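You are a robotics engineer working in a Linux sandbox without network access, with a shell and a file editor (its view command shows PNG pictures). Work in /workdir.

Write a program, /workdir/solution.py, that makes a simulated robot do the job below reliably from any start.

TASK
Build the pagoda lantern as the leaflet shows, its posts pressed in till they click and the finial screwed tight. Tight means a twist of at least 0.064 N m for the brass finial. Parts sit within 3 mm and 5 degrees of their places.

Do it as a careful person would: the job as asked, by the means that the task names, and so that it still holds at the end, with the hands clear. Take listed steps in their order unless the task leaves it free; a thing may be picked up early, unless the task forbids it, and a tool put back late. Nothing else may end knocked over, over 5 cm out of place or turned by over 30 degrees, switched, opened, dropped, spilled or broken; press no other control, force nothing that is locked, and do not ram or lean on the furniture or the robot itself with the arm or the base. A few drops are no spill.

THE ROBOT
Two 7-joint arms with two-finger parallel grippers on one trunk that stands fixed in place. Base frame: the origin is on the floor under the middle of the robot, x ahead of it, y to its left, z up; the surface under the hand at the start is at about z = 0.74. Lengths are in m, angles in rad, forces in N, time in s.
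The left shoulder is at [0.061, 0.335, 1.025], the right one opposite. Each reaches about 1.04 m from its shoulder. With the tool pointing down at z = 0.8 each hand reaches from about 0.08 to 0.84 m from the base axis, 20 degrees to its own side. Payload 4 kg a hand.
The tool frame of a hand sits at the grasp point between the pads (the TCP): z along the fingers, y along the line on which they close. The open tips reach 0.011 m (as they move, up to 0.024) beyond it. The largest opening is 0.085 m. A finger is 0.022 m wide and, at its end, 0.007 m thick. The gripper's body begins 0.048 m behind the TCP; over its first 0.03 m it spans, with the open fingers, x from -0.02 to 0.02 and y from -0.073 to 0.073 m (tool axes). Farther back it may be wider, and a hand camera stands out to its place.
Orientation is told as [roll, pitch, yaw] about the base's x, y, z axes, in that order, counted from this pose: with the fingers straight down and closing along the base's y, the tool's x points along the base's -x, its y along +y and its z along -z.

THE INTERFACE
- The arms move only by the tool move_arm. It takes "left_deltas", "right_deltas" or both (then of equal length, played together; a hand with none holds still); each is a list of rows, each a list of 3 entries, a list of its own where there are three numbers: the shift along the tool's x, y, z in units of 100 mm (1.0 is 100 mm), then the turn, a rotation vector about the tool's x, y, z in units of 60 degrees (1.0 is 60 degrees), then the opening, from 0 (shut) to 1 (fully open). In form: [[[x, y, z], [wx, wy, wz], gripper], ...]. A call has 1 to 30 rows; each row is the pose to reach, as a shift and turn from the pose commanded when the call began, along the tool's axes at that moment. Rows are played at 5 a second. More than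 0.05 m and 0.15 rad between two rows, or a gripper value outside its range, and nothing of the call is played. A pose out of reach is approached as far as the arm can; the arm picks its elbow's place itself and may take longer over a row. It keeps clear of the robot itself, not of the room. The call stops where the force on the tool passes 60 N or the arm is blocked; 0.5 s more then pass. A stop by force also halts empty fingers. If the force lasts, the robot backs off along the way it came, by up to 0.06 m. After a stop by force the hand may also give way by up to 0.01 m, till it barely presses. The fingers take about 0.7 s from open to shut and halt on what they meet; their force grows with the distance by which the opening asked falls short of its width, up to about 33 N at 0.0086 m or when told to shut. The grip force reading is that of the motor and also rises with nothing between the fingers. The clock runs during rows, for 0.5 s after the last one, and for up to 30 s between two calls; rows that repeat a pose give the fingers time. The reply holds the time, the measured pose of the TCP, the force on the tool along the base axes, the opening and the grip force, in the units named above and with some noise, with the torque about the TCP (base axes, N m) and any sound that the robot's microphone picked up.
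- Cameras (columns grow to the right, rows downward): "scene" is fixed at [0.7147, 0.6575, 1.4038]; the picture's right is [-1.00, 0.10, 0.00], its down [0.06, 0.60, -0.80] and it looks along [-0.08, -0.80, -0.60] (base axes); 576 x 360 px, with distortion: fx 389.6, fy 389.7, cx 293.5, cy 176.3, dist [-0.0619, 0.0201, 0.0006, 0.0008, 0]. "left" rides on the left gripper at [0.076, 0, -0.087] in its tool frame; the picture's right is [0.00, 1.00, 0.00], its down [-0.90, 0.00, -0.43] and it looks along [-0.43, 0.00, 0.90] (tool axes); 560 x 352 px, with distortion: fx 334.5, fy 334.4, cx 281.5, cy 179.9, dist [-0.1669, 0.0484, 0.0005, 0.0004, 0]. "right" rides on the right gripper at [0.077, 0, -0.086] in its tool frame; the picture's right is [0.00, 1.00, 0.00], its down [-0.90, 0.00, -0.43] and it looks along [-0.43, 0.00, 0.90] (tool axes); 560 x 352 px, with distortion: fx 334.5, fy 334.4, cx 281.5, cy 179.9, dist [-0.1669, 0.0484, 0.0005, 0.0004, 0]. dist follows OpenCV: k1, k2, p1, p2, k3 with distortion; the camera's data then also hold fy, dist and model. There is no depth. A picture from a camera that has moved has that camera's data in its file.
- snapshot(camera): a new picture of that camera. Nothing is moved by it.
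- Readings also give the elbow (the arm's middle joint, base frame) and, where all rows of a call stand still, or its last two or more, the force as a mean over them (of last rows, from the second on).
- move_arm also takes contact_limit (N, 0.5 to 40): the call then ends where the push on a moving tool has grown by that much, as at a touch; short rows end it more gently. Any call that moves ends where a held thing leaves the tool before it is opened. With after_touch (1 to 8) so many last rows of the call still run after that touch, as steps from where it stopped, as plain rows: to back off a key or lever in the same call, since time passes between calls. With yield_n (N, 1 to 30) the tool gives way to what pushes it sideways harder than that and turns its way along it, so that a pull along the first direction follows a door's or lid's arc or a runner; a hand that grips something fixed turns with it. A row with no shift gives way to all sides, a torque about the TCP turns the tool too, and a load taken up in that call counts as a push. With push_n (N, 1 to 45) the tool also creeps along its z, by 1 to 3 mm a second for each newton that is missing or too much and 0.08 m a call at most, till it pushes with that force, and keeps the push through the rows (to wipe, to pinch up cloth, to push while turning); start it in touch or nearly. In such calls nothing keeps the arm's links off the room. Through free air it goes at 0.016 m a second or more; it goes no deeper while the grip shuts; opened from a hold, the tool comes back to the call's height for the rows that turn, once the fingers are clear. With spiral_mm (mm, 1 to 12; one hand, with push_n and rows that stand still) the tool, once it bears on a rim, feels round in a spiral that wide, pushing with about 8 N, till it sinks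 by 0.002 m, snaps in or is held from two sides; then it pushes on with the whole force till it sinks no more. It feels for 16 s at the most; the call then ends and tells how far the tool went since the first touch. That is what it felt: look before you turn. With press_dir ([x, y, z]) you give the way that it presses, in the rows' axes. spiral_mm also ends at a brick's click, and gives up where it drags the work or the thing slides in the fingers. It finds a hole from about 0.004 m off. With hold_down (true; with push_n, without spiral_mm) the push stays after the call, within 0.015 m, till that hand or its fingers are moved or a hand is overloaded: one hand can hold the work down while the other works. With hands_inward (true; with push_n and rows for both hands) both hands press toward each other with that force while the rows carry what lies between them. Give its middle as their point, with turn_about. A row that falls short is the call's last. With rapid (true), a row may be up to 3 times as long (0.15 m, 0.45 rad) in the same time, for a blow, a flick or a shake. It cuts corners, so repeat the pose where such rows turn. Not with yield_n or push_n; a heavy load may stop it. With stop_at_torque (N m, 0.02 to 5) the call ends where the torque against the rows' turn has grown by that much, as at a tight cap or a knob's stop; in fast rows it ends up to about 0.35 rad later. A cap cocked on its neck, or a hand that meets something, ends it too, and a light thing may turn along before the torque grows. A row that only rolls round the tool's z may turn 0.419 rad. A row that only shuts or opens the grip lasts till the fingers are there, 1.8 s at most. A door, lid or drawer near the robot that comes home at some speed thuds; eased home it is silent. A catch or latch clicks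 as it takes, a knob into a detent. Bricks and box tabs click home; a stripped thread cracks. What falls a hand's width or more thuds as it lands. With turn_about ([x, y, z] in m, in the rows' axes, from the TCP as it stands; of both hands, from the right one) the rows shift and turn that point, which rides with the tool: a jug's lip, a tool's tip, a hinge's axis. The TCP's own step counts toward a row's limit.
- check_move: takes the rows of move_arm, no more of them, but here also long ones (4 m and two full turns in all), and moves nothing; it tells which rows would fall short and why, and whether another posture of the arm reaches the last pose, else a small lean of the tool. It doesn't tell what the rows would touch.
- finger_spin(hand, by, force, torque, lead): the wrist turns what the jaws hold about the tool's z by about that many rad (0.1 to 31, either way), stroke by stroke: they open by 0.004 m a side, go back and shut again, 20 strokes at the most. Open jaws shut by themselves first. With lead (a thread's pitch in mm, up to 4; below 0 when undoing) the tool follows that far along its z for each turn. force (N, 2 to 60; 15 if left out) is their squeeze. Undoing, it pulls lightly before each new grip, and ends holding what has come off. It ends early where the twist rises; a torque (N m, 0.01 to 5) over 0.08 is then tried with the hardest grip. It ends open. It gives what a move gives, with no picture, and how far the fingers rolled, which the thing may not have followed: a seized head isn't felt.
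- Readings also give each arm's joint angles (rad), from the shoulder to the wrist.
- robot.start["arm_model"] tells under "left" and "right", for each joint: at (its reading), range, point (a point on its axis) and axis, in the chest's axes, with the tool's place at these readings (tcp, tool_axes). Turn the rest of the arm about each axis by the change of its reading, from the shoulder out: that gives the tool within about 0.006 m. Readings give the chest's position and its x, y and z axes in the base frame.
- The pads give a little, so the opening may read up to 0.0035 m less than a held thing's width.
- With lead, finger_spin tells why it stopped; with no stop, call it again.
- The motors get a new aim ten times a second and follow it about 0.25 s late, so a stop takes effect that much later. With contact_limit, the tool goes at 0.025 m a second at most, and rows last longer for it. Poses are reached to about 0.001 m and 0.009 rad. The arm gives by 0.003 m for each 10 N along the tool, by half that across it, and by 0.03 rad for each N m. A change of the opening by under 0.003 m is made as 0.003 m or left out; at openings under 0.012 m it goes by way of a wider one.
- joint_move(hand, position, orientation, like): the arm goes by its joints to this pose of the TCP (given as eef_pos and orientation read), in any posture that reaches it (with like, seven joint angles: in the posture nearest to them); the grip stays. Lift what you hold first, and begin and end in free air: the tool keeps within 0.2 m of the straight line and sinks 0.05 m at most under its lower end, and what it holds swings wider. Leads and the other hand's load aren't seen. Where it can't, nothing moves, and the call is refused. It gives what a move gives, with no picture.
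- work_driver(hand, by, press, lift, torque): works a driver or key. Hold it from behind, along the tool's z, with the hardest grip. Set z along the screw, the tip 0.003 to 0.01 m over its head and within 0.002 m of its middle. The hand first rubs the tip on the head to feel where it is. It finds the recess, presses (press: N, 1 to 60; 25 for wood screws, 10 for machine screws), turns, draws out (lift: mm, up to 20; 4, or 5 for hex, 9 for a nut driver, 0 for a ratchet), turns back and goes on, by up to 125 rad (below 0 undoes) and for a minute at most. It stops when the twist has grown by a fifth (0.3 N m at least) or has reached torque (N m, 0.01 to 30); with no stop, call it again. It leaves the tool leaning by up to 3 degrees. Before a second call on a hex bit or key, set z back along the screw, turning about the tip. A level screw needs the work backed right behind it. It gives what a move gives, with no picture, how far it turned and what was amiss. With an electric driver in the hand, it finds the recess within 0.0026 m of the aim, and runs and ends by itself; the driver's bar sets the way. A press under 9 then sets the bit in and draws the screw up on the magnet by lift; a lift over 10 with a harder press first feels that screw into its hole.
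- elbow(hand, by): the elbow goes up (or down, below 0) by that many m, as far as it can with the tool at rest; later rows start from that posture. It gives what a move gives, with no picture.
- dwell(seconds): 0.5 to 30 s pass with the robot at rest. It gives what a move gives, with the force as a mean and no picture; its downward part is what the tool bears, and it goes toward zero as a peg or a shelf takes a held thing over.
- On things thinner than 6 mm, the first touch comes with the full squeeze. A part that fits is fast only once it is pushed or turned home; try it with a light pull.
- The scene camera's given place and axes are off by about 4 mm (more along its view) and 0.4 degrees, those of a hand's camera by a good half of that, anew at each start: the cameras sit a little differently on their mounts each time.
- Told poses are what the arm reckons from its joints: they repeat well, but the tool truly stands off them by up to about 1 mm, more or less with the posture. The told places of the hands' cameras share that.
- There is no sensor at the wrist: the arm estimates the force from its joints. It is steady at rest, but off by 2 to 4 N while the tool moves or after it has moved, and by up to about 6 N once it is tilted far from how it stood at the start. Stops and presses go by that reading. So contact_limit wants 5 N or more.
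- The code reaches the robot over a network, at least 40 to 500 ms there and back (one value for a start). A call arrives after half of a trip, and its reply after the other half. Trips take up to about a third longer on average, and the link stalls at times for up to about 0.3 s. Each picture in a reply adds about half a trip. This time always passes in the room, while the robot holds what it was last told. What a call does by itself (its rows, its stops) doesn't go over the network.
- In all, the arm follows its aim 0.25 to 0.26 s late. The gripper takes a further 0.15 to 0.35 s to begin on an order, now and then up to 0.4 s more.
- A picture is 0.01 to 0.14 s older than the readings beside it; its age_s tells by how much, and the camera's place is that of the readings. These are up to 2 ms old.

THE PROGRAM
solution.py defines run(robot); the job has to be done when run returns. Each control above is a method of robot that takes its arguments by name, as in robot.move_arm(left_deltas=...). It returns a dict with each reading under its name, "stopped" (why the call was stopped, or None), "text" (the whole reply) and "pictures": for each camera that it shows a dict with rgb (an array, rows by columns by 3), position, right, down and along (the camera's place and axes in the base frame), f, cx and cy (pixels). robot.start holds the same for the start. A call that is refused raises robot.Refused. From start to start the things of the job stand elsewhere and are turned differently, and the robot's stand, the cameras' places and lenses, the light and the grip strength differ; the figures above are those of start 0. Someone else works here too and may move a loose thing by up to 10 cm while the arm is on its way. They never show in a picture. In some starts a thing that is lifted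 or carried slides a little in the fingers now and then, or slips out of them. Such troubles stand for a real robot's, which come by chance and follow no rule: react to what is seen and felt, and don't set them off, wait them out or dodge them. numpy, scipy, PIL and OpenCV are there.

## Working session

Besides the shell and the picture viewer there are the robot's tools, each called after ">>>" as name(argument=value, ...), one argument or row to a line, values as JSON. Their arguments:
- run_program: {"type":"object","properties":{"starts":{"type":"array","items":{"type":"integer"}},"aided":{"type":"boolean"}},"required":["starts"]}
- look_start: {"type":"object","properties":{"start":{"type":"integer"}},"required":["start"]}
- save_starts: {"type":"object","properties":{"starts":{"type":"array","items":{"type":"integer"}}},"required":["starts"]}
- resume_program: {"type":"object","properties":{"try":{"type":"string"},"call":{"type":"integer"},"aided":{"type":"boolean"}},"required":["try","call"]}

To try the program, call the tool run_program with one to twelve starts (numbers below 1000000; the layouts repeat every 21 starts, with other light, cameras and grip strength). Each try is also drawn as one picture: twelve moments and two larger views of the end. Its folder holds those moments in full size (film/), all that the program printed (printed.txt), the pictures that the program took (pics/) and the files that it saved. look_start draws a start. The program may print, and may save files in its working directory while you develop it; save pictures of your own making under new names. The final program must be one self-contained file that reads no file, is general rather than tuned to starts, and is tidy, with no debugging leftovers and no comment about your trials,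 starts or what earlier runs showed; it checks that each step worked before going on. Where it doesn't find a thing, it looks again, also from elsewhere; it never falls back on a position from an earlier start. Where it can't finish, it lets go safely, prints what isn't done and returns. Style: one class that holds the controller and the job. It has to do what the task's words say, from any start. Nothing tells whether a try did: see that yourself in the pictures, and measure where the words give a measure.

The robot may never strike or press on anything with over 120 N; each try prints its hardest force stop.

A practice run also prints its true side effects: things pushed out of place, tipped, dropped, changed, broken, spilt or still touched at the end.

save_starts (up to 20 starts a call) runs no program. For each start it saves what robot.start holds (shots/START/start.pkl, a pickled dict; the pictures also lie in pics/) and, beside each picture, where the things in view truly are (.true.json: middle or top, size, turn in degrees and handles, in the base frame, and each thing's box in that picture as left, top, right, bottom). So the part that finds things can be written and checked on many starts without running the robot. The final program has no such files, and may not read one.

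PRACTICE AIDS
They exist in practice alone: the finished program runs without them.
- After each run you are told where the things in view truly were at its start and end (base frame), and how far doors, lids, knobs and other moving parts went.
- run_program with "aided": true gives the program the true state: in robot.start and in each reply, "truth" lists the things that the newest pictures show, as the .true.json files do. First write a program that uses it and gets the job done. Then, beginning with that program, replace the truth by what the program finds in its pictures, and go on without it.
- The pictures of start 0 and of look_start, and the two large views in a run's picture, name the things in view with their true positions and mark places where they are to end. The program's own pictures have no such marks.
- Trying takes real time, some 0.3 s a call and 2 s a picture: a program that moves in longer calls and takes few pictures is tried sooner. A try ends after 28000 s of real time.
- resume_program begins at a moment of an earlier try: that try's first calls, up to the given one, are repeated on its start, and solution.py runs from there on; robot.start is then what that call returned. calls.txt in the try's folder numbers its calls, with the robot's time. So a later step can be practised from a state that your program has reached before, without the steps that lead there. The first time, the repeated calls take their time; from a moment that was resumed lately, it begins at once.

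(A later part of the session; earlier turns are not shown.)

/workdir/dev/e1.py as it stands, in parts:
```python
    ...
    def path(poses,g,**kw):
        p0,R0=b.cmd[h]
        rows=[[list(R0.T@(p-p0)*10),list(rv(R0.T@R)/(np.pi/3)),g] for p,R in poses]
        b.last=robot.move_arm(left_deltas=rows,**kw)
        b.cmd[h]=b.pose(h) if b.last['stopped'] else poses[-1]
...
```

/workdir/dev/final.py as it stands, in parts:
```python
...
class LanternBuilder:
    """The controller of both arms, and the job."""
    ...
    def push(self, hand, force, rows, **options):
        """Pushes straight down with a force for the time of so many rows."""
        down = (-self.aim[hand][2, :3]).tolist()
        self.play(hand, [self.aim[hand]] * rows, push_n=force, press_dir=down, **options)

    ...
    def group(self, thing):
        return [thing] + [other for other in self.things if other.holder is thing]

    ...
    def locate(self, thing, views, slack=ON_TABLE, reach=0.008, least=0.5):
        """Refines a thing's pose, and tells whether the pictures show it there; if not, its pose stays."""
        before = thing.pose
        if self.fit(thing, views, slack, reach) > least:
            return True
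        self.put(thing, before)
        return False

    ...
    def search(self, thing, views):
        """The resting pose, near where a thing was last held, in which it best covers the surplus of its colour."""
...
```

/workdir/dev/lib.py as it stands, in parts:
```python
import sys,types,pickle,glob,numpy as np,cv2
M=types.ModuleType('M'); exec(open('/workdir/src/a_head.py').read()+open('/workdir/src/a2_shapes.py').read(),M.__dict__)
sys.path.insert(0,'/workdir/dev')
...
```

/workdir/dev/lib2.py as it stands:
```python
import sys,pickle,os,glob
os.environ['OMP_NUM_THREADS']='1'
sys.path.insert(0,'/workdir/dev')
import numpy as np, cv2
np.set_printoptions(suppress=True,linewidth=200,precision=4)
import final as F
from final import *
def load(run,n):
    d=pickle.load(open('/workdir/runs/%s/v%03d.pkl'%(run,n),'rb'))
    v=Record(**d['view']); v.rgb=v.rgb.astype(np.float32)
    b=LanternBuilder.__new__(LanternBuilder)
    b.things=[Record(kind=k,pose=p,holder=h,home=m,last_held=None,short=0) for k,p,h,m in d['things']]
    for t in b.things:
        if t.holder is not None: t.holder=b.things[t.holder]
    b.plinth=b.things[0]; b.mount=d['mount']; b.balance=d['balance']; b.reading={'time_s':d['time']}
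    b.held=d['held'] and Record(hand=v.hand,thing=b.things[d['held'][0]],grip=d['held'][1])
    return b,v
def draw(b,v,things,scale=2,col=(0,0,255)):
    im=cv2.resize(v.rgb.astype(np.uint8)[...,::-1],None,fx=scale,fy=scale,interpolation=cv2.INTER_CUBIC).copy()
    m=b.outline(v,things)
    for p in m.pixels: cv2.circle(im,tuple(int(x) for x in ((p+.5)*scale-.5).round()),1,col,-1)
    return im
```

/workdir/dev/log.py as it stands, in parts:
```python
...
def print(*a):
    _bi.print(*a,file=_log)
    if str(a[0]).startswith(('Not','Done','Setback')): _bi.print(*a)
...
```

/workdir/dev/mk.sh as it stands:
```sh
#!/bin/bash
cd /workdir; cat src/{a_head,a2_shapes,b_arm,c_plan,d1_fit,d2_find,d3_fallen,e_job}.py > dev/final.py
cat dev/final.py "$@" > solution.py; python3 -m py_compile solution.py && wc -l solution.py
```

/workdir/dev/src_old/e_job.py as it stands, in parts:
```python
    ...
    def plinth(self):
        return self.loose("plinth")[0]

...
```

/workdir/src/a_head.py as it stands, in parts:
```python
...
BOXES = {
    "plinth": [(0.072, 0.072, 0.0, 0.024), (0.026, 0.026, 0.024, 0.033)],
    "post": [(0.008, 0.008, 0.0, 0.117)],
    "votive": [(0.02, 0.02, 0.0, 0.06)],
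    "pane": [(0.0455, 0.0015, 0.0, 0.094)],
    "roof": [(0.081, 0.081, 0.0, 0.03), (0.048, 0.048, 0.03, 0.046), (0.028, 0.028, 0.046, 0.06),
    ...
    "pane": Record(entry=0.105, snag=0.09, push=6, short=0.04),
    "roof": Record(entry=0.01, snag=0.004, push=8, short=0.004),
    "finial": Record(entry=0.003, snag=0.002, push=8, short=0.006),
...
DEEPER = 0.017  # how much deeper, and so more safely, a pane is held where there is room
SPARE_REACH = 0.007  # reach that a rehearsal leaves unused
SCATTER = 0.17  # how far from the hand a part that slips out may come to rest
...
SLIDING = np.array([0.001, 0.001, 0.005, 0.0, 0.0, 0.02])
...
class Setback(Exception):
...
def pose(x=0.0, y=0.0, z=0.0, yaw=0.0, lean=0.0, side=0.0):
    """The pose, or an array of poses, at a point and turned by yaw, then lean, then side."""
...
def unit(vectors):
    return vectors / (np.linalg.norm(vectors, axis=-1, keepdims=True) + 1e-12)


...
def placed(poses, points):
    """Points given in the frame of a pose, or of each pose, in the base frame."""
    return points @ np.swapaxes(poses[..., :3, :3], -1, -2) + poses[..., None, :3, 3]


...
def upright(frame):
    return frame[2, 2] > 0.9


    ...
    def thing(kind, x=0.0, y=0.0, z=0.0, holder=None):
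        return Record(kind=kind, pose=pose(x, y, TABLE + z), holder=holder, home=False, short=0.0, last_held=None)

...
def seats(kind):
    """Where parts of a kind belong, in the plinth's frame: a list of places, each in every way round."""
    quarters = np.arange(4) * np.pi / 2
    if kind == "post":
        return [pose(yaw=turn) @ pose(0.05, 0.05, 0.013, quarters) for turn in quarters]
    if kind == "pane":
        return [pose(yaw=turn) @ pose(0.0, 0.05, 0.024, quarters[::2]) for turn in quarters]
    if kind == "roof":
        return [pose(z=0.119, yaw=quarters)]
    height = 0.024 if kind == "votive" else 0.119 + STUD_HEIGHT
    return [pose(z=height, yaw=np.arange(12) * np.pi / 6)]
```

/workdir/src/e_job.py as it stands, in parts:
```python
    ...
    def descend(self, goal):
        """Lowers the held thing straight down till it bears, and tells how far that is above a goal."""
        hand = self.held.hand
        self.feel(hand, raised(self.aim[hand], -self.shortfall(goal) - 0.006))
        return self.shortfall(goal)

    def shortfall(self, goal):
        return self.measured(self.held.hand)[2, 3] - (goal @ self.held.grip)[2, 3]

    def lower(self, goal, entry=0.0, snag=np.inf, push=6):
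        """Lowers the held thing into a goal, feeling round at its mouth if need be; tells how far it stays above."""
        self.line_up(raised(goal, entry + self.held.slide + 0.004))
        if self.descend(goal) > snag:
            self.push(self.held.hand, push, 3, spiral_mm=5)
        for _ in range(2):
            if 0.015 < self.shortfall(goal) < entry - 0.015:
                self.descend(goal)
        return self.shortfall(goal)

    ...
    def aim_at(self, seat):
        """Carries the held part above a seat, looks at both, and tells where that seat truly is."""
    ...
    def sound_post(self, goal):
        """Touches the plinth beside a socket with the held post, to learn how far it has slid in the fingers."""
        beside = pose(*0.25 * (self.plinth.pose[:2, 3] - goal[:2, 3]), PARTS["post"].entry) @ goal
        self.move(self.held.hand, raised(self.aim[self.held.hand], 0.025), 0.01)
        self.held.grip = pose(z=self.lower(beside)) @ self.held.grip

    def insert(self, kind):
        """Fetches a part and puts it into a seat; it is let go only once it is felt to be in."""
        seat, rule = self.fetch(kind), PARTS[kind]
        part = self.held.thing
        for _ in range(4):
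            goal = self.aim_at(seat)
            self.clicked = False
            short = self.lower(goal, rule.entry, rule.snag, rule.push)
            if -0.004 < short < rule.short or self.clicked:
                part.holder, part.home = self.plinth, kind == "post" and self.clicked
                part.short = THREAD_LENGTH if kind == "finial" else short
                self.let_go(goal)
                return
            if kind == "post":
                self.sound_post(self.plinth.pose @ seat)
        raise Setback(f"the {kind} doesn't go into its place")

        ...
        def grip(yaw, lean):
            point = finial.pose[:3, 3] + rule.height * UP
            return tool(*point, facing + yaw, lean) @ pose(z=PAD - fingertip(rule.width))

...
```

View /workdir/view/t1.png

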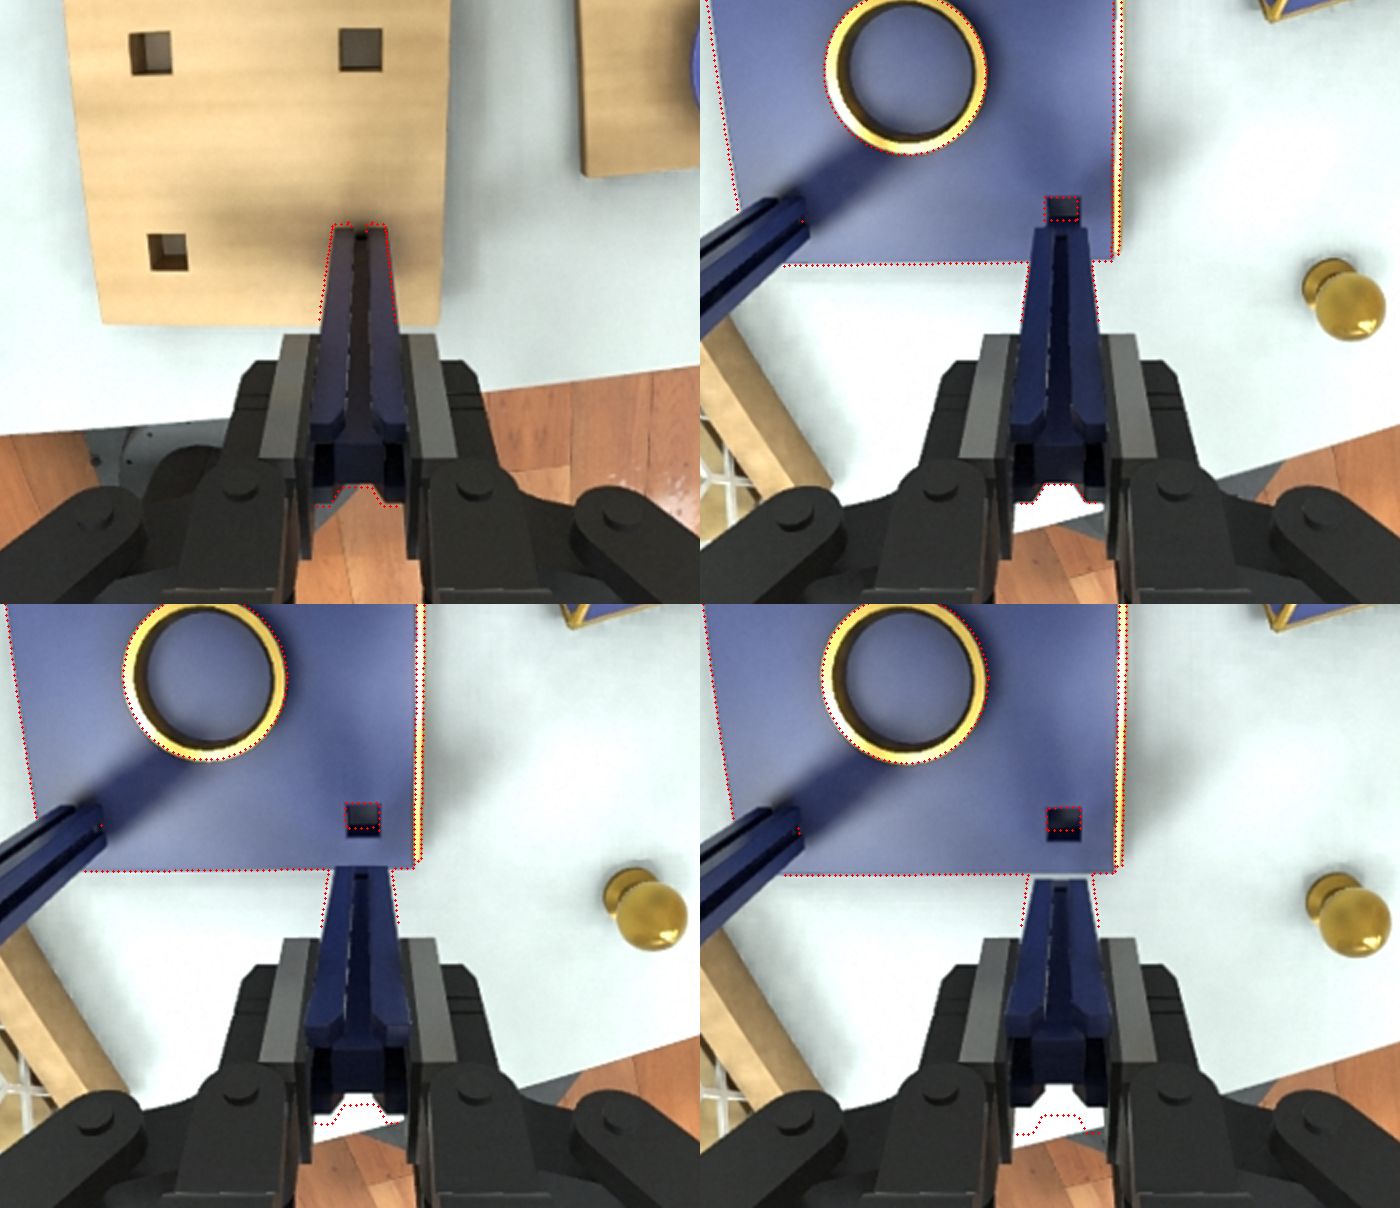

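```bash
cd /workdir; cat > dev/t_miss.py <<'E'
import glob,re,sys,collections
tot=collections.Counter()
for f in sorted(glob.glob('/workdir/runs/02[03567]_*/log.txt')+glob.glob('/workdir/runs/02[89]_*/log.txt')+glob.glob('/workdir/runs/03*/log.txt')):
    L=open(f).read().split('\n'); seq=None
    for i,l in enumerate(L):
        m=re.search(r'take (\w+) \w+ True',l)
        if m:
            if seq and any('S' in x for x in seq[1:]): print(f.split('/')[-2],*seq)
            seq=[m.group(1)]; tot[m.group(1)]+=1
        if seq:
            m=re.search(r'descend short (\S+)',l)
            if m: seq.append('d'+m.group(1))
            m=re.search(r'first touch: (\[.*?\])',l)
            if m: seq.append('S'+str([round(float(x)*1e3,1) for x in m.group(1)[1:-1].split(',')]).replace(' ',''))
            m=re.search(r'lower \w+ short (\S+)',l)
            if m: seq.append('='+m.group(1)+';')
            if l.startswith('Setback'): seq.append(l[9:40])
    if seq and any('S' in x for x in seq[1:]): print(f.split('/')[-2],*seq)
print(tot)
E
python3 dev/t_miss.py
```

```text
020_start10 post d13.9 S[0.2,-0.1,-10.7] =3.5;
020_start10 post d9.4 S[0.2,0.2,-9.4] =0.1;
020_start10 post d9.4 S[-1.2,-0.3,-9.6] =0.0;
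020_start10 votive d4.8 S[-6.6,1.0,-0.2] =0.3;
020_start11 post d9.3 S[0.4,0.6,-9.6] =-0.6;
020_start11 post d10.2 S[-0.6,-0.9,-10.9] =-0.7;
020_start12 post d10.1 S[-2.4,-0.3,-9.8] =0.3;
020_start12 post d10.0 S[-0.8,-1.2,-11.0] =-1.0;
020_start13 pane d102.4 S[-0.2,0.4,-79.8] d0.3 =0.3;
020_start2 post d9.2 S[-0.7,-0.2,-1.0] =-0.8;
020_start2 post d9.7 S[1.2,-0.6,-9.2] =0.7;
020_start2 post d9.8 S[1.4,0.2,-9.2] =0.8;
020_start3 post d9.0 S[1.5,-0.4,-9.3] =-0.4;
020_start3 pane d102.0 S[-0.2,0.2,-77.6] d0.6 =0.6;
020_start4 post d10.3 S[-1.1,-0.8,-11.0] =-0.6;
020_start4 pane d105.3 S[1.5,1.8,-80.0] d0.6 =0.6;
020_start4 pane d101.9 S[-1.0,-0.2,-79.5] d0.3 =0.3;
020_start5 pane d104.0 S[-1.9,1.6,-80.3] d0.7 =0.7;
020_start8 post d18.0 S[-4.0,0.2,-11.7] =6.9; d6.5 =6.5; d10.8 S[-4.4,-0.6,-11.4] =-0.5;
023_start14 post d8.7 S[-1.5,-5.8,-1.8] =-1.8;
023_start15 post d9.4 S[-0.3,-1.2,-9.3] =0.8;
023_start15 post d8.5 S[0.2,-0.1,-9.3] =-0.1;
023_start15 post d9.6 S[1.2,-5.6,-2.0] =-1.4;
023_start15 roof d4.2 S[-2.0,-6.7,-0.2] =3.7;
023_start16 post d9.9 S[-3.8,-3.3,-2.8] =-2.0;
023_start17 post d10.7 S[0.0,-1.9,-9.6] =1.2;
023_start18 post d9.4 S[-1.2,-0.5,-10.6] =-0.9;
023_start18 pane d105.1 S[-2.1,0.2,-80.0] d0.0 =0.0;
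023_start18 pane d104.2 S[0.8,-2.5,-67.8] d21.0 d18.3 =18.3;
023_start19 post d9.2 S[-0.2,0.8,-9.5] =0.2;
023_start19 pane d101.5 S[-0.7,0.0,-79.6] d0.4 =0.4;
023_start19 roof d4.1 S[-6.2,-3.0,-0.5] =3.0;
023_start35 post d8.9 S[-1.3,-0.8,-11.0] =-1.9;
023_start36 post d9.7 S[-5.6,-0.5,-2.2] =-0.7;
023_start36 roof d4.5 S[4.6,-4.5,-0.2] =3.8;
023_start38 post d9.5 S[0.2,0.0,-9.4] =-0.2;
023_start39 post d9.7 S[-1.6,-5.2,-1.2] =-1.0;
023_start39 post d9.5 S[-1.9,-5.5,-1.1] =-0.8;
023_start39 pane d106.6 S[-0.6,0.4,-80.6] d5.4 =5.4;
023_start39 pane d103.5 S[-2.4,1.8,-80.2] d0.0 =0.0;
023_start39 pane d106.1 S[2.2,-2.0,-80.1] d1.3 =1.3; the pane is not in its place
023_start39 pane d104.8 S[5.1,0.6,-79.9] d0.6 =0.6;
023_start40 post d4.6 S[1.3,-1.1,-1.7] =2.9;
023_start40 pane d102.0 S[-0.6,0.0,-78.5] d0.4 =0.4;
023_start40 pane d103.6 S[-0.8,1.4,-79.9] d1.2 =1.2;
023_start40 roof d4.1 S[-5.2,3.9,-0.7] =3.0;
025_start45 post d11.3 S[-2.7,3.2,-1.5] =9.7; d-0.9 =-0.9; d11.1 S[5.3,-0.9,-1.4] =9.8; d-1.3 =-1.3; d10.6 S[-5.7,-2.2,-2.4] =7.9; d-2.7 =-2.7; d0.4 =0.4;
025_start45 post d8.7 S[-0.5,-0.4,-9.6] =-1.1;
025_start45 post d9.2 S[0.6,-2.4,-9.6] =-0.2;
025_start46 post d10.3 S[0.0,-1.3,-9.2] =1.6;
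025_start48 post the left hand was stopped on it d34.9 S[3.6,-4.1,-2.2] =32.8;
025_start49 pane d102.8 S[-0.9,0.0,-80.1] d0.4 =0.4;
025_start50 post d9.7 S[-6.1,-0.2,-1.1] =-0.9;
025_start50 post d10.6 S[0.3,0.1,-10.5] =-0.1;
025_start50 pane d102.9 S[-1.9,0.3,-79.0] d1.0 =1.0;
025_start50 pane d101.1 S[-0.2,1.0,-57.1] d0.0 =0.0;
025_start50 pane d105.0 S[-2.2,0.6,-80.2] d0.4 =0.4;
025_start52 post d9.7 S[-1.6,6.0,-2.3] =-2.1;
025_start53 post d8.8 S[-0.6,-0.7,-10.6] =-1.4;
026_start54 post d12.1 S[-0.2,-1.2,-9.3] =2.9;
026_start54 post d11.4 S[-0.3,0.0,-9.4] =1.9;
026_start54 pane d102.3 S[0.2,-0.5,-79.7] d0.7 =0.7;
026_start55 post d11.8 S[-0.5,5.8,-2.6] =-0.6;
026_start56 post d8.7 S[-2.1,-5.3,-3.2] =-3.8;
026_start56 post d11.6 S[1.2,-1.0,-9.6] =1.8;
026_start56 post d9.5 S[1.2,-0.1,-9.3] =-0.4;
026_start56 pane d104.1 S[0.1,-1.8,-79.9] d-0.7 =-0.7;
026_start57 post d9.1 S[-3.7,-6.0,-2.8] =-2.0;
026_start58 post d9.5 S[0.8,1.4,-9.3] =0.1;
026_start58 post d9.0 S[-1.2,1.2,-9.4] =-0.4;
026_start59 post d8.7 S[0.1,-0.1,-9.3] =0.0;
026_start59 post d10.4 S[-1.8,-5.2,-1.5] =-0.1;
026_start60 post d11.0 S[-4.8,-1.4,-2.3] =-0.4;
026_start61 post d10.7 S[-5.6,1.2,-1.1] =0.5;
026_start61 pane d103.8 S[-1.5,0.7,-80.2] d1.3 =1.3;
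026_start61 pane d103.3 S[-0.2,-1.7,-80.5] d0.7 =0.7;
026_start61 roof d4.6 S[4.4,-4.2,0.2] =4.7; d14.3 S[-0.3,-3.1,-6.6] =6.9; d11.3 S[0.8,-6.0,-8.7] =2.1;
026_start63 post d9.5 S[-3.7,-3.8,-2.4] =-2.5;
026_start65 post d9.4 S[-5.4,0.9,-2.2] =-1.9;
026_start65 finial d2.2 S[4.2,3.6,0.2] =2.5; d11.3 S[7.2,9.4,-10.2] =0.8; the plinth is no longer where i
026_start66 post d10.2 S[0.1,-0.7,-10.5] =-0.6;
026_start66 pane d99.6 S[0.7,-0.8,-55.3] d-0.2 =-0.2; the fingers missed the roof
027_start67 post d8.7 S[0.9,1.4,-9.3] =-0.2;
027_start67 post d11.3 S[3.7,2.1,-1.9] =-0.1;
027_start67 post d9.1 S[-1.0,-5.6,-1.5] =-1.3;
027_start68 post d9.3 S[-1.9,-0.4,-1.4] =-1.1;
027_start68 post d9.4 S[-1.7,4.8,-2.9] =-2.5;
027_start68 post d10.1 S[-0.6,-0.9,-10.5] =-0.7;
027_start68 pane d101.2 S[0.0,0.6,-60.9] d0.8 =0.8;
027_start69 post d9.4 S[-1.5,0.5,-11.1] =-1.3;
027_start69 post d9.2 S[-0.4,-0.5,-9.4] =-0.2;
027_start69 pane d101.9 S[-0.8,0.3,-79.6] d-0.5 =-0.5;
027_start69 roof d5.3 S[-7.7,1.5,-0.4] =4.8; d9.6 S[-7.8,-1.3,-5.7] =2.1;
027_start70 post d10.6 S[-2.5,-5.4,-2.6] =-1.6;
027_start71 post d8.9 S[-4.9,0.5,-2.4] =-2.3;
027_start71 post d11.9 S[3.6,-4.7,-2.3] =9.7; d-1.3 =-1.3; d10.9 S[5.9,0.9,-2.3] =8.7; d-2.7 =-2.7; d10.9 S[1.9,-6.0,-2.1] =8.9; d-2.4 =-2.4; d13.5 S[0.3,-6.1,-2.3] =11.1; d-0.3 =-0.3; the post doesn't go into its pl d11.7 S[0.3,5.4,-7.3] =4.5;
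027_start73 post d10.2 S[-5.2,-1.7,-2.7] =-1.8;
027_start73 post d9.9 S[-5.1,1.8,-2.9] =-2.8;
027_start74 post d8.9 S[-0.6,-0.7,-9.5] =-0.2;
027_start74 post d8.8 S[-4.7,-3.3,-2.6] =-2.5;
027_start75 post d24.6 S[1.1,0.6,-10.0] =14.5; d13.8 =13.8; d10.7 S[1.1,-5.6,-12.3] =-1.7;
027_start75 post d9.1 S[-1.7,-5.2,-2.3] =-1.8;
027_start75 post d10.0 S[-0.8,-1.0,-11.1] =-1.2;
027_start76 post d9.6 S[0.8,2.2,-1.2] =-1.0;
027_start77 post d9.3 S[-3.2,-6.0,-2.1] =-1.8;
027_start77 pane d102.5 S[-0.4,0.3,-79.4] d0.0 =0.0;
027_start78 post d9.4 S[-0.4,-2.5,-9.4] =0.5;
027_start78 post d9.3 S[0.2,-2.8,-9.5] =-0.3;
027_start78 pane d102.4 S[-1.0,0.4,-80.0] d0.4 =0.4;
Counter({'post': 251, 'pane': 209, 'finial': 125, 'votive': 79, 'roof': 50, 'plinth': 25})
```

```bash
cd /workdir; for r in runs/02[67]_*; do echo $r; grep -B7 -A0 "lower roof" $r/log.txt | grep -v "call\|push\|plinth" | cut -c1-150 | grep -v "take" ; done | head -150
```

```text
runs/026_start54
runs/026_start55
 592.3   fit v64 pane q 0.98 d [ 0.1 -0.2 -0. ] err [ 0.3 -0.3 -0. ] tilt 0
 613.2   fit v66 roof q 0.96 d [0.4 0.  0. ] err [-0.2 -0.3  0.5] tilt 0
 619.2   fit v67 roof q 0.91 d [ 0.3 -0.2  0. ] err [ 0.1  0.1 -0.1] tilt 0
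 624.4   fit v68 roof q 0.94 d [-0.1  0.1 -0.3] err [-0.8 -0.7 -0. ] tilt 0
 628.5 descend short -0.0 off [ 1.1 -0.2]
 628.5 lower roof short -0.0 [0.592, -0.1, 0.945, -0.032, 0.202, 0.0]
runs/026_start56
runs/026_start57
 447.8   fit v50 pane q 1.00 d [-0.2  0.2 -0. ] err [-0.  -0.6 -0. ] tilt 0
 467.6   fit v52 roof q 0.94 d [0.2 0.5 0. ] err [-0.4  0.8  0.5] tilt 0
 473.1   fit v53 roof q 0.94 d [-0.7 -0.  -0. ] err [-0.5  0.3  0.1] tilt 0
 477.1   fit v54 roof q 0.95 d [-0.1  0.  -0.4] err [-0.4  0.5  0.4] tilt 0
 480.9 descend short 0.8 off [0.7 0.2]
 480.9 lower roof short 0.8 [0.673, 0.108, 0.947, 0.088, 0.403, 0.0]
runs/026_start58
 489.4   fit v52 pane q 0.97 d [-0.3 -0.  -0. ] err [-0.4  0.5 -0. ] tilt 0
 510.1   fit v54 roof q 0.97 d [-0.   0.6  0. ] err [0.4 0.3 0.5] tilt 0
 515.7   fit v55 roof q 0.93 d [ 0.1  0.4 -0. ] err [ 0.1 -0.1  0. ] tilt 0
 520.0   fit v56 roof q 0.94 d [0.  0.1 0.1] err [0.2 0.3 1. ] tilt 0
 523.7 descend short 1.0 off [0.7 0.4]
 523.7 lower roof short 1.0 [0.639, -0.071, 0.946, -0.025, 0.194, -0.002]
runs/026_start59
 461.8   fit v50 pane q 0.99 d [-0.1  0.2 -0. ] err [-0.2  0.1 -0. ] tilt 0
 482.1   fit v52 roof q 0.95 d [0.  0.1 0. ] err [-0.2 -0.9  0.5] tilt 0
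 487.4   fit v53 roof q 0.95 d [ 0.2 -0.3  0. ] err [-0.2 -1.  -0.4] tilt 0
 491.5   fit v54 roof q 0.95 d [0.2 0.  0.4] err [ 0.1 -0.8 -0. ] tilt 0
 496.1 descend short 0.3 off [0.6 0.5]
 496.1 lower roof short 0.3 [0.641, -0.011, 0.945, 0.006, 0.201, -0.002]
runs/026_start60
 501.8 press pane height 0.1 False
 520.5   fit v59 roof q 0.93 d [-0.4  0.2 -0. ] err [ 0.5 -0.8  0.5] tilt 0
 525.7   fit v60 roof q 0.95 d [0.3 0.3 0. ] err [ 1.  -0.9 -0.2] tilt 0
 530.1   fit v61 roof q 0.93 d [-0.3 -0.  -0.7] err [1.8 0.3 0.3] tilt 0
 533.5 descend short 0.3 off [0.2 0.3]
 533.5 lower roof short 0.3 [0.601, -0.084, 0.946, 0.103, 0.203, 0.004]
runs/026_start61
 541.3   fit v55 roof q 0.94 d [ 0.9  0.  -0. ] err [0.3 0.3 0.5] tilt 0
 547.4   fit v56 roof q 0.95 d [-0.1  0.  -0. ] err [0.5 0.5 0.1] tilt 0
 552.1   fit v57 roof q 0.96 d [0.5 0.1 3.5] err [0.4 0.9 3.9] tilt 0
 557.1 descend short 4.6 off [ 0.8 -0. ]
 574.5 lower roof short 4.7 [0.7, 0.122, 0.946, 0.253, 0.506, 0.007]
 576.3   fit v58 roof q 0.95 d [-0.1 -0.  -0. ] err [1.2 0.7 4. ] tilt 1
 581.0 descend short 14.3 off [ 1.  -0.2]
 588.7 lower roof short 6.9 [0.695, 0.122, 0.948, 0.285, 0.504, -0.037]
 590.5   fit v59 roof q 0.95 d [-0.3 -0.  -1.9] err [0.2 0.7 2. ] tilt 1
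 595.3 descend short 11.3 off [ 0.1 -0.4]
 601.2 lower roof short 2.1 [0.696, 0.119, 0.945, 0.251, 0.499, 0.012]
runs/026_start63
 537.9   fit v52 pane q 0.99 d [ 0.9  0.2 -0. ] err [ 0.3 -0.2 -0. ] tilt 0
 560.0   fit v54 roof q 0.94 d [-0.3  0.1  0. ] err [-0.2 -0.6  0.5] tilt 0
 566.1   fit v55 roof q 0.94 d [0.3 0.  0. ] err [ 0.1  0.4 -0. ] tilt 0
 570.6   fit v56 roof q 0.95 d [-0.   0.  -0.1] err [0.  0.1 0.7] tilt 0
 574.7 descend short 1.0 off [ 0.9 -0.5]
 574.7 lower roof short 1.0 [0.661, -0.012, 0.946, 0.023, 0.298, -0.002]
runs/026_start64
 431.7   fit v50 pane q 0.99 d [-0.8  0.1 -0. ] err [-0.3  0.1 -0. ] tilt 0
 451.6   fit v52 roof q 0.91 d [0.  0.1 0. ] err [ 0.4 -0.1  0.5] tilt 0
 456.8   fit v53 roof q 0.95 d [ 0.1 -0.  -0. ] err [ 0.6 -0.1 -0.2] tilt 0
 461.3   fit v54 roof q 0.93 d [0.2 0.  0.7] err [-0.1  0.1  1.1] tilt 0
 466.7 descend short 1.4 off [0.5 0.6]
 466.7 lower roof short 1.4 [0.613, 0.012, 0.946, 0.032, 0.297, 0.002]
runs/026_start65
 519.3   fit v60 pane q 0.97 d [ 0.  -0.1 -0. ] err [ 0.9 -0.7 -0. ] tilt 0
 541.2   fit v62 roof q 0.94 d [-0.2 -0.2  0. ] err [ 1.  -0.2  0.5] tilt 0
 547.0   fit v63 roof q 0.94 d [ 0.3 -0.9 -0. ] err [ 1.6 -0.6  0.4] tilt 0
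 551.4   fit v64 roof q 0.95 d [-0.1  0.1 -0.4] err [1.5 0.1 0.2] tilt 0
 555.2 descend short 0.6 off [1.  0.3]
 555.2 lower roof short 0.6 [0.653, -0.022, 0.947, 0.107, 0.297, 0.003]
runs/026_start66
 529.5 map_table cpu 52
 556.1   fit v62 roof q 0.97 d [-0.3  0.3  0. ] err [ 0.7 -0.1  0.5] tilt 0
 562.1   fit v63 roof q 0.95 d [ 0.1  0.2 -0. ] err [0.9 0.3 0.3] tilt 0
 567.3   fit v64 roof q 0.95 d [ 0.1 -0.   0.4] err [ 0.6 -0.3  1.2] tilt 0
 574.9 descend short 1.1 off [ 0.6 -0.2]
 574.9 lower roof short 1.1 [0.609, 0.019, 0.946, -0.032, 0.401, -0.002]
runs/027_start67
 626.4   fit v79 roof q 0.90 d [ 0.2 -0.1 -0. ] err [ 0.1 -1.   0.5] tilt 0
 632.1   fit v80 roof q 0.92 d [-0.  -0.6 -0. ] err [ 0.2 -0.9  0.2] tilt 0
 636.9   fit v81 roof q 0.96 d [-0.2 -0.1 -0.4] err [ 0.1 -0.6 -0.1] tilt 1
 636.9   fit v81 roof q 0.96 d [-0.1  0.  -0. ] err [ 0.2 -0.5  0.3] tilt 1
 641.9 descend short 0.7 off [ 0.5 -0.3]
 641.9 lower roof short 0.7 [0.76, 0.194, 0.945, 0.552, 0.304, -0.002]
runs/027_start68
 470.3   fit v50 roof q 0.88 d [-1.2 -0.  -0. ] err [-0.2  0.1  0.5] tilt 0
 476.1   fit v51 roof q 0.88 d [-0.1  0.1 -0. ] err [ 0.1 -0.4  0.6] tilt 0
 480.3   fit v52 roof q 0.93 d [ 0.2 -0.1  0.3] err [ 0.2 -0.   1.3] tilt 0
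 480.3   fit v52 roof q 0.93 d [ 0.1 -0.1  0. ] err [ 0.1 -0.   1. ] tilt 0
 485.3 descend short 1.4 off [-0.3  0.7]
 485.3 lower roof short 1.4 [0.697, 0.021, 0.946, 0.193, 0.3, 0.0]
runs/027_start69
 524.5   fit v52 roof q 0.95 d [-0.2 -0.   0. ] err [-0.3  0.1  0.5] tilt 0
 530.8   fit v53 roof q 0.94 d [-0.2  0.3  0. ] err [-0.3  0.1 -0.3] tilt 0
 535.6   fit v54 roof q 0.95 d [ 0.8  0.  -5.4] err [1.3 0.4 5.4] tilt 0
 539.6 descend short 5.3 off [ 0.6 -0.4]
 556.9 lower roof short 4.8 [0.618, 0.128, 0.956, -0.058, 0.41, 0.002]
 558.6   fit v55 roof q 0.96 d [-1.2 -0.  -2.6] err [0.9 0.  2.2] tilt 1
 565.7 descend short 9.6 off [ 0.4 -0.6]
 577.0 lower roof short 2.1 [0.619, 0.126, 0.956, -0.032, 0.41, 0.002]
runs/027_start70
 523.8   fit v52 roof q 0.95 d [0.1 0.  0. ] err [-0.8  0.4  0.5] tilt 0
 529.7   fit v53 roof q 0.95 d [-0.1  0.3 -0. ] err [ 0.3 -0.1  0.2] tilt 0
 533.9   fit v54 roof q 0.94 d [0.1 0.  0.2] err [-0.2  0.7  0.5] tilt 0
 533.9   fit v54 roof q 0.95 d [-0.  0.  0.] err [-0.2  0.7  0.3] tilt 0
 540.9 descend short 1.2 off [0.7 0.1]
 540.9 lower roof short 1.2 [0.672, 0.068, 0.946, 0.09, 0.298, 0.0]
runs/027_start71
 756.3   fit v73 roof q 0.93 d [-0.4 -0.4  0. ] err [ 0.1 -0.3  0.5] tilt 0
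 761.6   fit v74 roof q 0.94 d [ 0.2 -0.3 -0. ] err [ 0.1  0.  -0.6] tilt 0
 766.0   fit v75 roof q 0.95 d [ 0.3 -0.1  0.9] err [0.5 0.2 1.4] tilt 1
 766.0   fit v75 roof q 0.96 d [ 0.  0. -0.] err [0.2 0.3 0.5] tilt 1
 772.6 descend short 0.5 off [0.4 1.3]
 772.6 lower roof short 0.5 [0.709, -0.022, 0.946, -0.304, 0.293, 0.004]
runs/027_start72
 517.2   fit v50 roof q 0.96 d [ 0.4 -0.   0. ] err [-0.  -0.2  0.5] tilt 0
 522.5   fit v51 roof q 0.91 d [-0.   0.4 -0. ] err [-0.1  0.3 -0.2] tilt 0
 526.6   fit v52 roof q 0.95 d [0.2 0.  0.5] err [0.2 0.1 0.9] tilt 0
 526.6   fit v52 roof q 0.95 d [-0.  0.  0.] err [0.  0.1 0.4] tilt 0
 531.2 descend short 0.8 off [ 0.9 -0.4]
 531.2 lower roof short 0.8 [0.587, 0.002, 0.945, -0.147, 0.302, -0.002]
runs/027_start73
 613.5   fit v52 roof q 0.88 d [ 0. -0.  0.] err [ 0.1 -0.5  0.5] tilt 0
 620.2   fit v53 roof q 0.92 d [ 0.3  0.  -0. ] err [ 0.1 -0.2  0.1] tilt 0
 625.6   fit v54 roof q 0.94 d [-0.1  0.  -0.2] err [ 0.6 -0.1  0.8] tilt 0
 625.6   fit v54 roof q 0.93 d [0. 0. 0.] err [ 0.7 -0.1  1. ] tilt 0
 630.2 descend short 1.0 off [0.3 0.4]
 630.2 lower roof short 1.0 [0.644, -0.03, 0.946, -0.245, 0.192, -0.002]
runs/027_start74
 499.7   fit v50 roof q 0.95 d [-0.   0.3  0. ] err [-0.2  0.   0.5] tilt 0
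 506.2   fit v51 roof q 0.93 d [-0.   0.4 -0. ] err [ 0.   0.5 -0.1] tilt 0
 511.1   fit v52 roof q 0.97 d [ 0.2 -0.   1.2] err [0.3 0.9 1.2] tilt 0
 511.1   fit v52 roof q 0.97 d [-0. -0.  0.] err [0.  0.8 0. ] tilt 0
 515.4 descend short 0.8 off [1.  0.7]
 515.4 lower roof short 0.8 [0.636, 0.024, 0.945, -0.002, 0.402, 0.0]
runs/027_start75
 549.7   fit v53 roof q 0.95 d [ 0.2 -0.3  0. ] err [ 0.3 -0.4  0.5] tilt 0
 555.9   fit v54 roof q 0.94 d [-0.4 -0.7  0. ] err [ 0.1 -0.5 -0.4] tilt 0
 560.6   fit v55 roof q 0.96 d [0.3 0.  1.1] err [0.9 0.  1.2] tilt 0
 560.6   fit v55 roof q 0.96 d [ 0.  0. -0.] err [0.6 0.  0.1] tilt 0
 567.2 descend short 0.1 off [ 0.4 -0.1]
 567.2 lower roof short 0.1 [0.646, 0.014, 0.945, 0.089, 0.403, -0.002]
runs/027_start76
 486.6   fit v52 roof q 0.89 d [ 0.2 -0.1  0. ] err [-0.4 -0.4  0.5] tilt 0
 492.3   fit v53 roof q 0.94 d [-0.  -0.2 -0. ] err [-0.5 -0.6 -0.1] tilt 0
 497.1   fit v54 roof q 0.95 d [-0.1  0.  -0.4] err [-0.5 -0.5  0.3] tilt 0
 497.1   fit v54 roof q 0.95 d [ 0.  0. -0.] err [-0.3 -0.5  0.8] tilt 0
 500.9 descend short 1.0 off [0.4 0.3]
 500.9 lower roof short 1.0 [0.595, -0.104, 0.945, -0.053, 0.199, -0.001]
runs/027_start77
```

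```bash
cd /workdir; cat > dev/t_gauge.py <<'E'
from lib2 import *
N={'votive':'pink votive','roof':'pagoda roof','finial':'brass finial'}
for run in sorted(glob.glob('/workdir/runs/02[0234567]_*')):
    run=os.path.basename(run); prev=None
    for f in sorted(glob.glob('/workdir/runs/%s/v*.pkl'%run)):
        n=int(f[-7:-4]); b,v=load(run,n)
        if not b.held: prev=None; continue
        t=b.held.thing; k=t.kind
        if prev==k and k in N and upright(t.pose):
            def err():
                c=placed(t.pose,np.array([[0,0,BOXES[k][-1][3]/2]]))[0]
                ts=[x for x in v.truth if x['name']==N[k]]
                return (c-ts[0]['centre'])*1e3 if ts else np.zeros(3)
            e=[err()]; z0=t.pose[2,3]
            for i in range(3):
                b.locate(t,[v],SLIDING); e.append(err())
                if i==0: dz=(z0-t.pose[2,3])*1e3
            if abs(e[0][2])>2 or dz>2: print(run,n,k,'dz %.1f'%dz,*[x.round(1) for x in e])
        prev=k
E
python3 dev/t_gauge.py
```

```text
020_start11 62 roof dz 4.3 [-0.6  0.6  5.6] [-0.6  0.7  1.3] [-0.6  0.7  1.2] [-0.6  0.7  1.2]
020_start12 72 roof dz -1.6 [-1.7 -0.5  2.1] [-1.3 -0.5  3.7] [-1.3 -0.5  3.6] [-1.4 -0.5  3.4]
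023_start16 87 roof dz 6.2 [-0.3 -0.1  7.6] [-0.2 -0.   1.4] [-0.2 -0.   1.4] [-0.2 -0.   1.4]
024_start42 105 votive dz 5.2 [-1.2  0.3  5.6] [-0.9  0.4  0.4] [-0.9  0.4  0.4] [-0.9  0.4  0.4]
026_start61 58 roof dz 0.0 [1.3 0.7 4. ] [1.2 0.7 4. ] [1.2 0.7 4. ] [1.2 0.7 4. ]
026_start61 59 roof dz 1.9 [0.5 0.7 3.9] [0.2 0.7 2. ] [0.2 0.7 1.9] [0.2 0.7 1.9]
027_start69 54 roof dz 5.4 [ 0.5  0.4 10.8] [1.3 0.4 5.4] [1.3 0.4 5.4] [1.3 0.4 5.4]
027_start69 55 roof dz 2.6 [2.  0.1 4.8] [0.9 0.  2.2] [0.6 0.  1.2] [0.5 0.  0.4]
027_start75 61 finial dz 3.8 [0.1 0.1 2.9] [-0.7  0.6 -0.9] [-0.7  0.6 -0.9] [-0.7  0.6 -0.9]
```

```bash
cd /workdir; cp -r src dev/src_027; python3 - <<'E'
p='src/a_head.py'; s=open(p).read()
def rep(a,b):
    global s
    assert s.count(a)==1,a
    s=s.replace(a,b)
rep('"roof": Record(entry=0.01, snag=0.004, push=8, short=0.004)','"roof": Record(entry=0.01, snag=0.007, push=8, short=0.007)')
rep('''SPARE_REACH =''','''PECKS = (0.001, -0.0025, 0.0045, -0.006, 0.008, -0.0095)  # where to try a post that may have swung in the fingers
SPARE_REACH =''')
open(p,'w').write(s)
p='src/e_job.py'; s=open(p).read()
rep('''    def lower(self, goal, entry=0.0, snag=np.inf, push=6):
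''','''    def lower(self, goal, entry=0.0, snag=np.inf, push=6, feel_round=True):
''')
rep('''        if self.descend(goal) > snag:
            self.push(self.held.hand, push, 3, spiral_mm=5)
''','''        if self.descend(goal) > snag:
            self.push(self.held.hand, push, 5)
        if self.shortfall(goal) > snag and feel_round:
            self.push(self.held.hand, push, 3, spiral_mm=5)
''')
rep('''        for _ in range(4):
            goal = self.aim_at(seat)
            self.clicked = False
            short = self.lower(goal, rule.entry, rule.snag, rule.push)
''','''        for shift in (0.0, *PECKS, 0.0) if kind == "post" else (0.0,) * 4:
            goal = self.aim_at(seat)
            aside = pose(*shift * unit((goal @ self.held.grip)[:2, 0]))
            self.clicked = False
            short = self.lower(aside @ goal, rule.entry, rule.snag, rule.push, feel_round=not shift)
''')
rep('''            if kind == "post":
                self.sound_post(''','''            if kind == "post" and not shift:
                self.sound_post(''')
open(p,'w').write(s)
E
cat > /tmp/k.py <<'E'

_take2=LanternBuilder.take
_OFF=[(0.005,0),(-0.005,0),(0.008,0.0),(-0.0035,0.0015),(0.0,0.0035),(-0.008,0.0),(0.0035,-0.001),(0.003,0.003)]
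_cnt=[None]
def _t2(s,p):
    r=_take2(s,p)
    if r and p.thing.kind=='post':
        if _cnt[0] is None: _cnt[0]=4*(int(s.plinth.pose[0,3]*200)%2)
        dx,dy=_OFF[_cnt[0]%8]; _cnt[0]+=1
        x=unit(s.held.grip[:2,0]); y=np.array([-x[1],x[0]])
        s.held.grip=pose(*(dx*x+dy*y))@s.held.grip
        print('emulated offset',dx,dy)
    return r
LanternBuilder.take=_t2
_ins=LanternBuilder.insert
def _i2(s,k):
    if k!='post': raise SystemExit
    return _ins(s,k)
LanternBuilder.insert=_i2
_run2=run
def run(robot):
    try: _run2(robot)
    except SystemExit: pass
E
dev/mk.sh dev/log.py /tmp/k.py
```

```text
1504 solution.py
```

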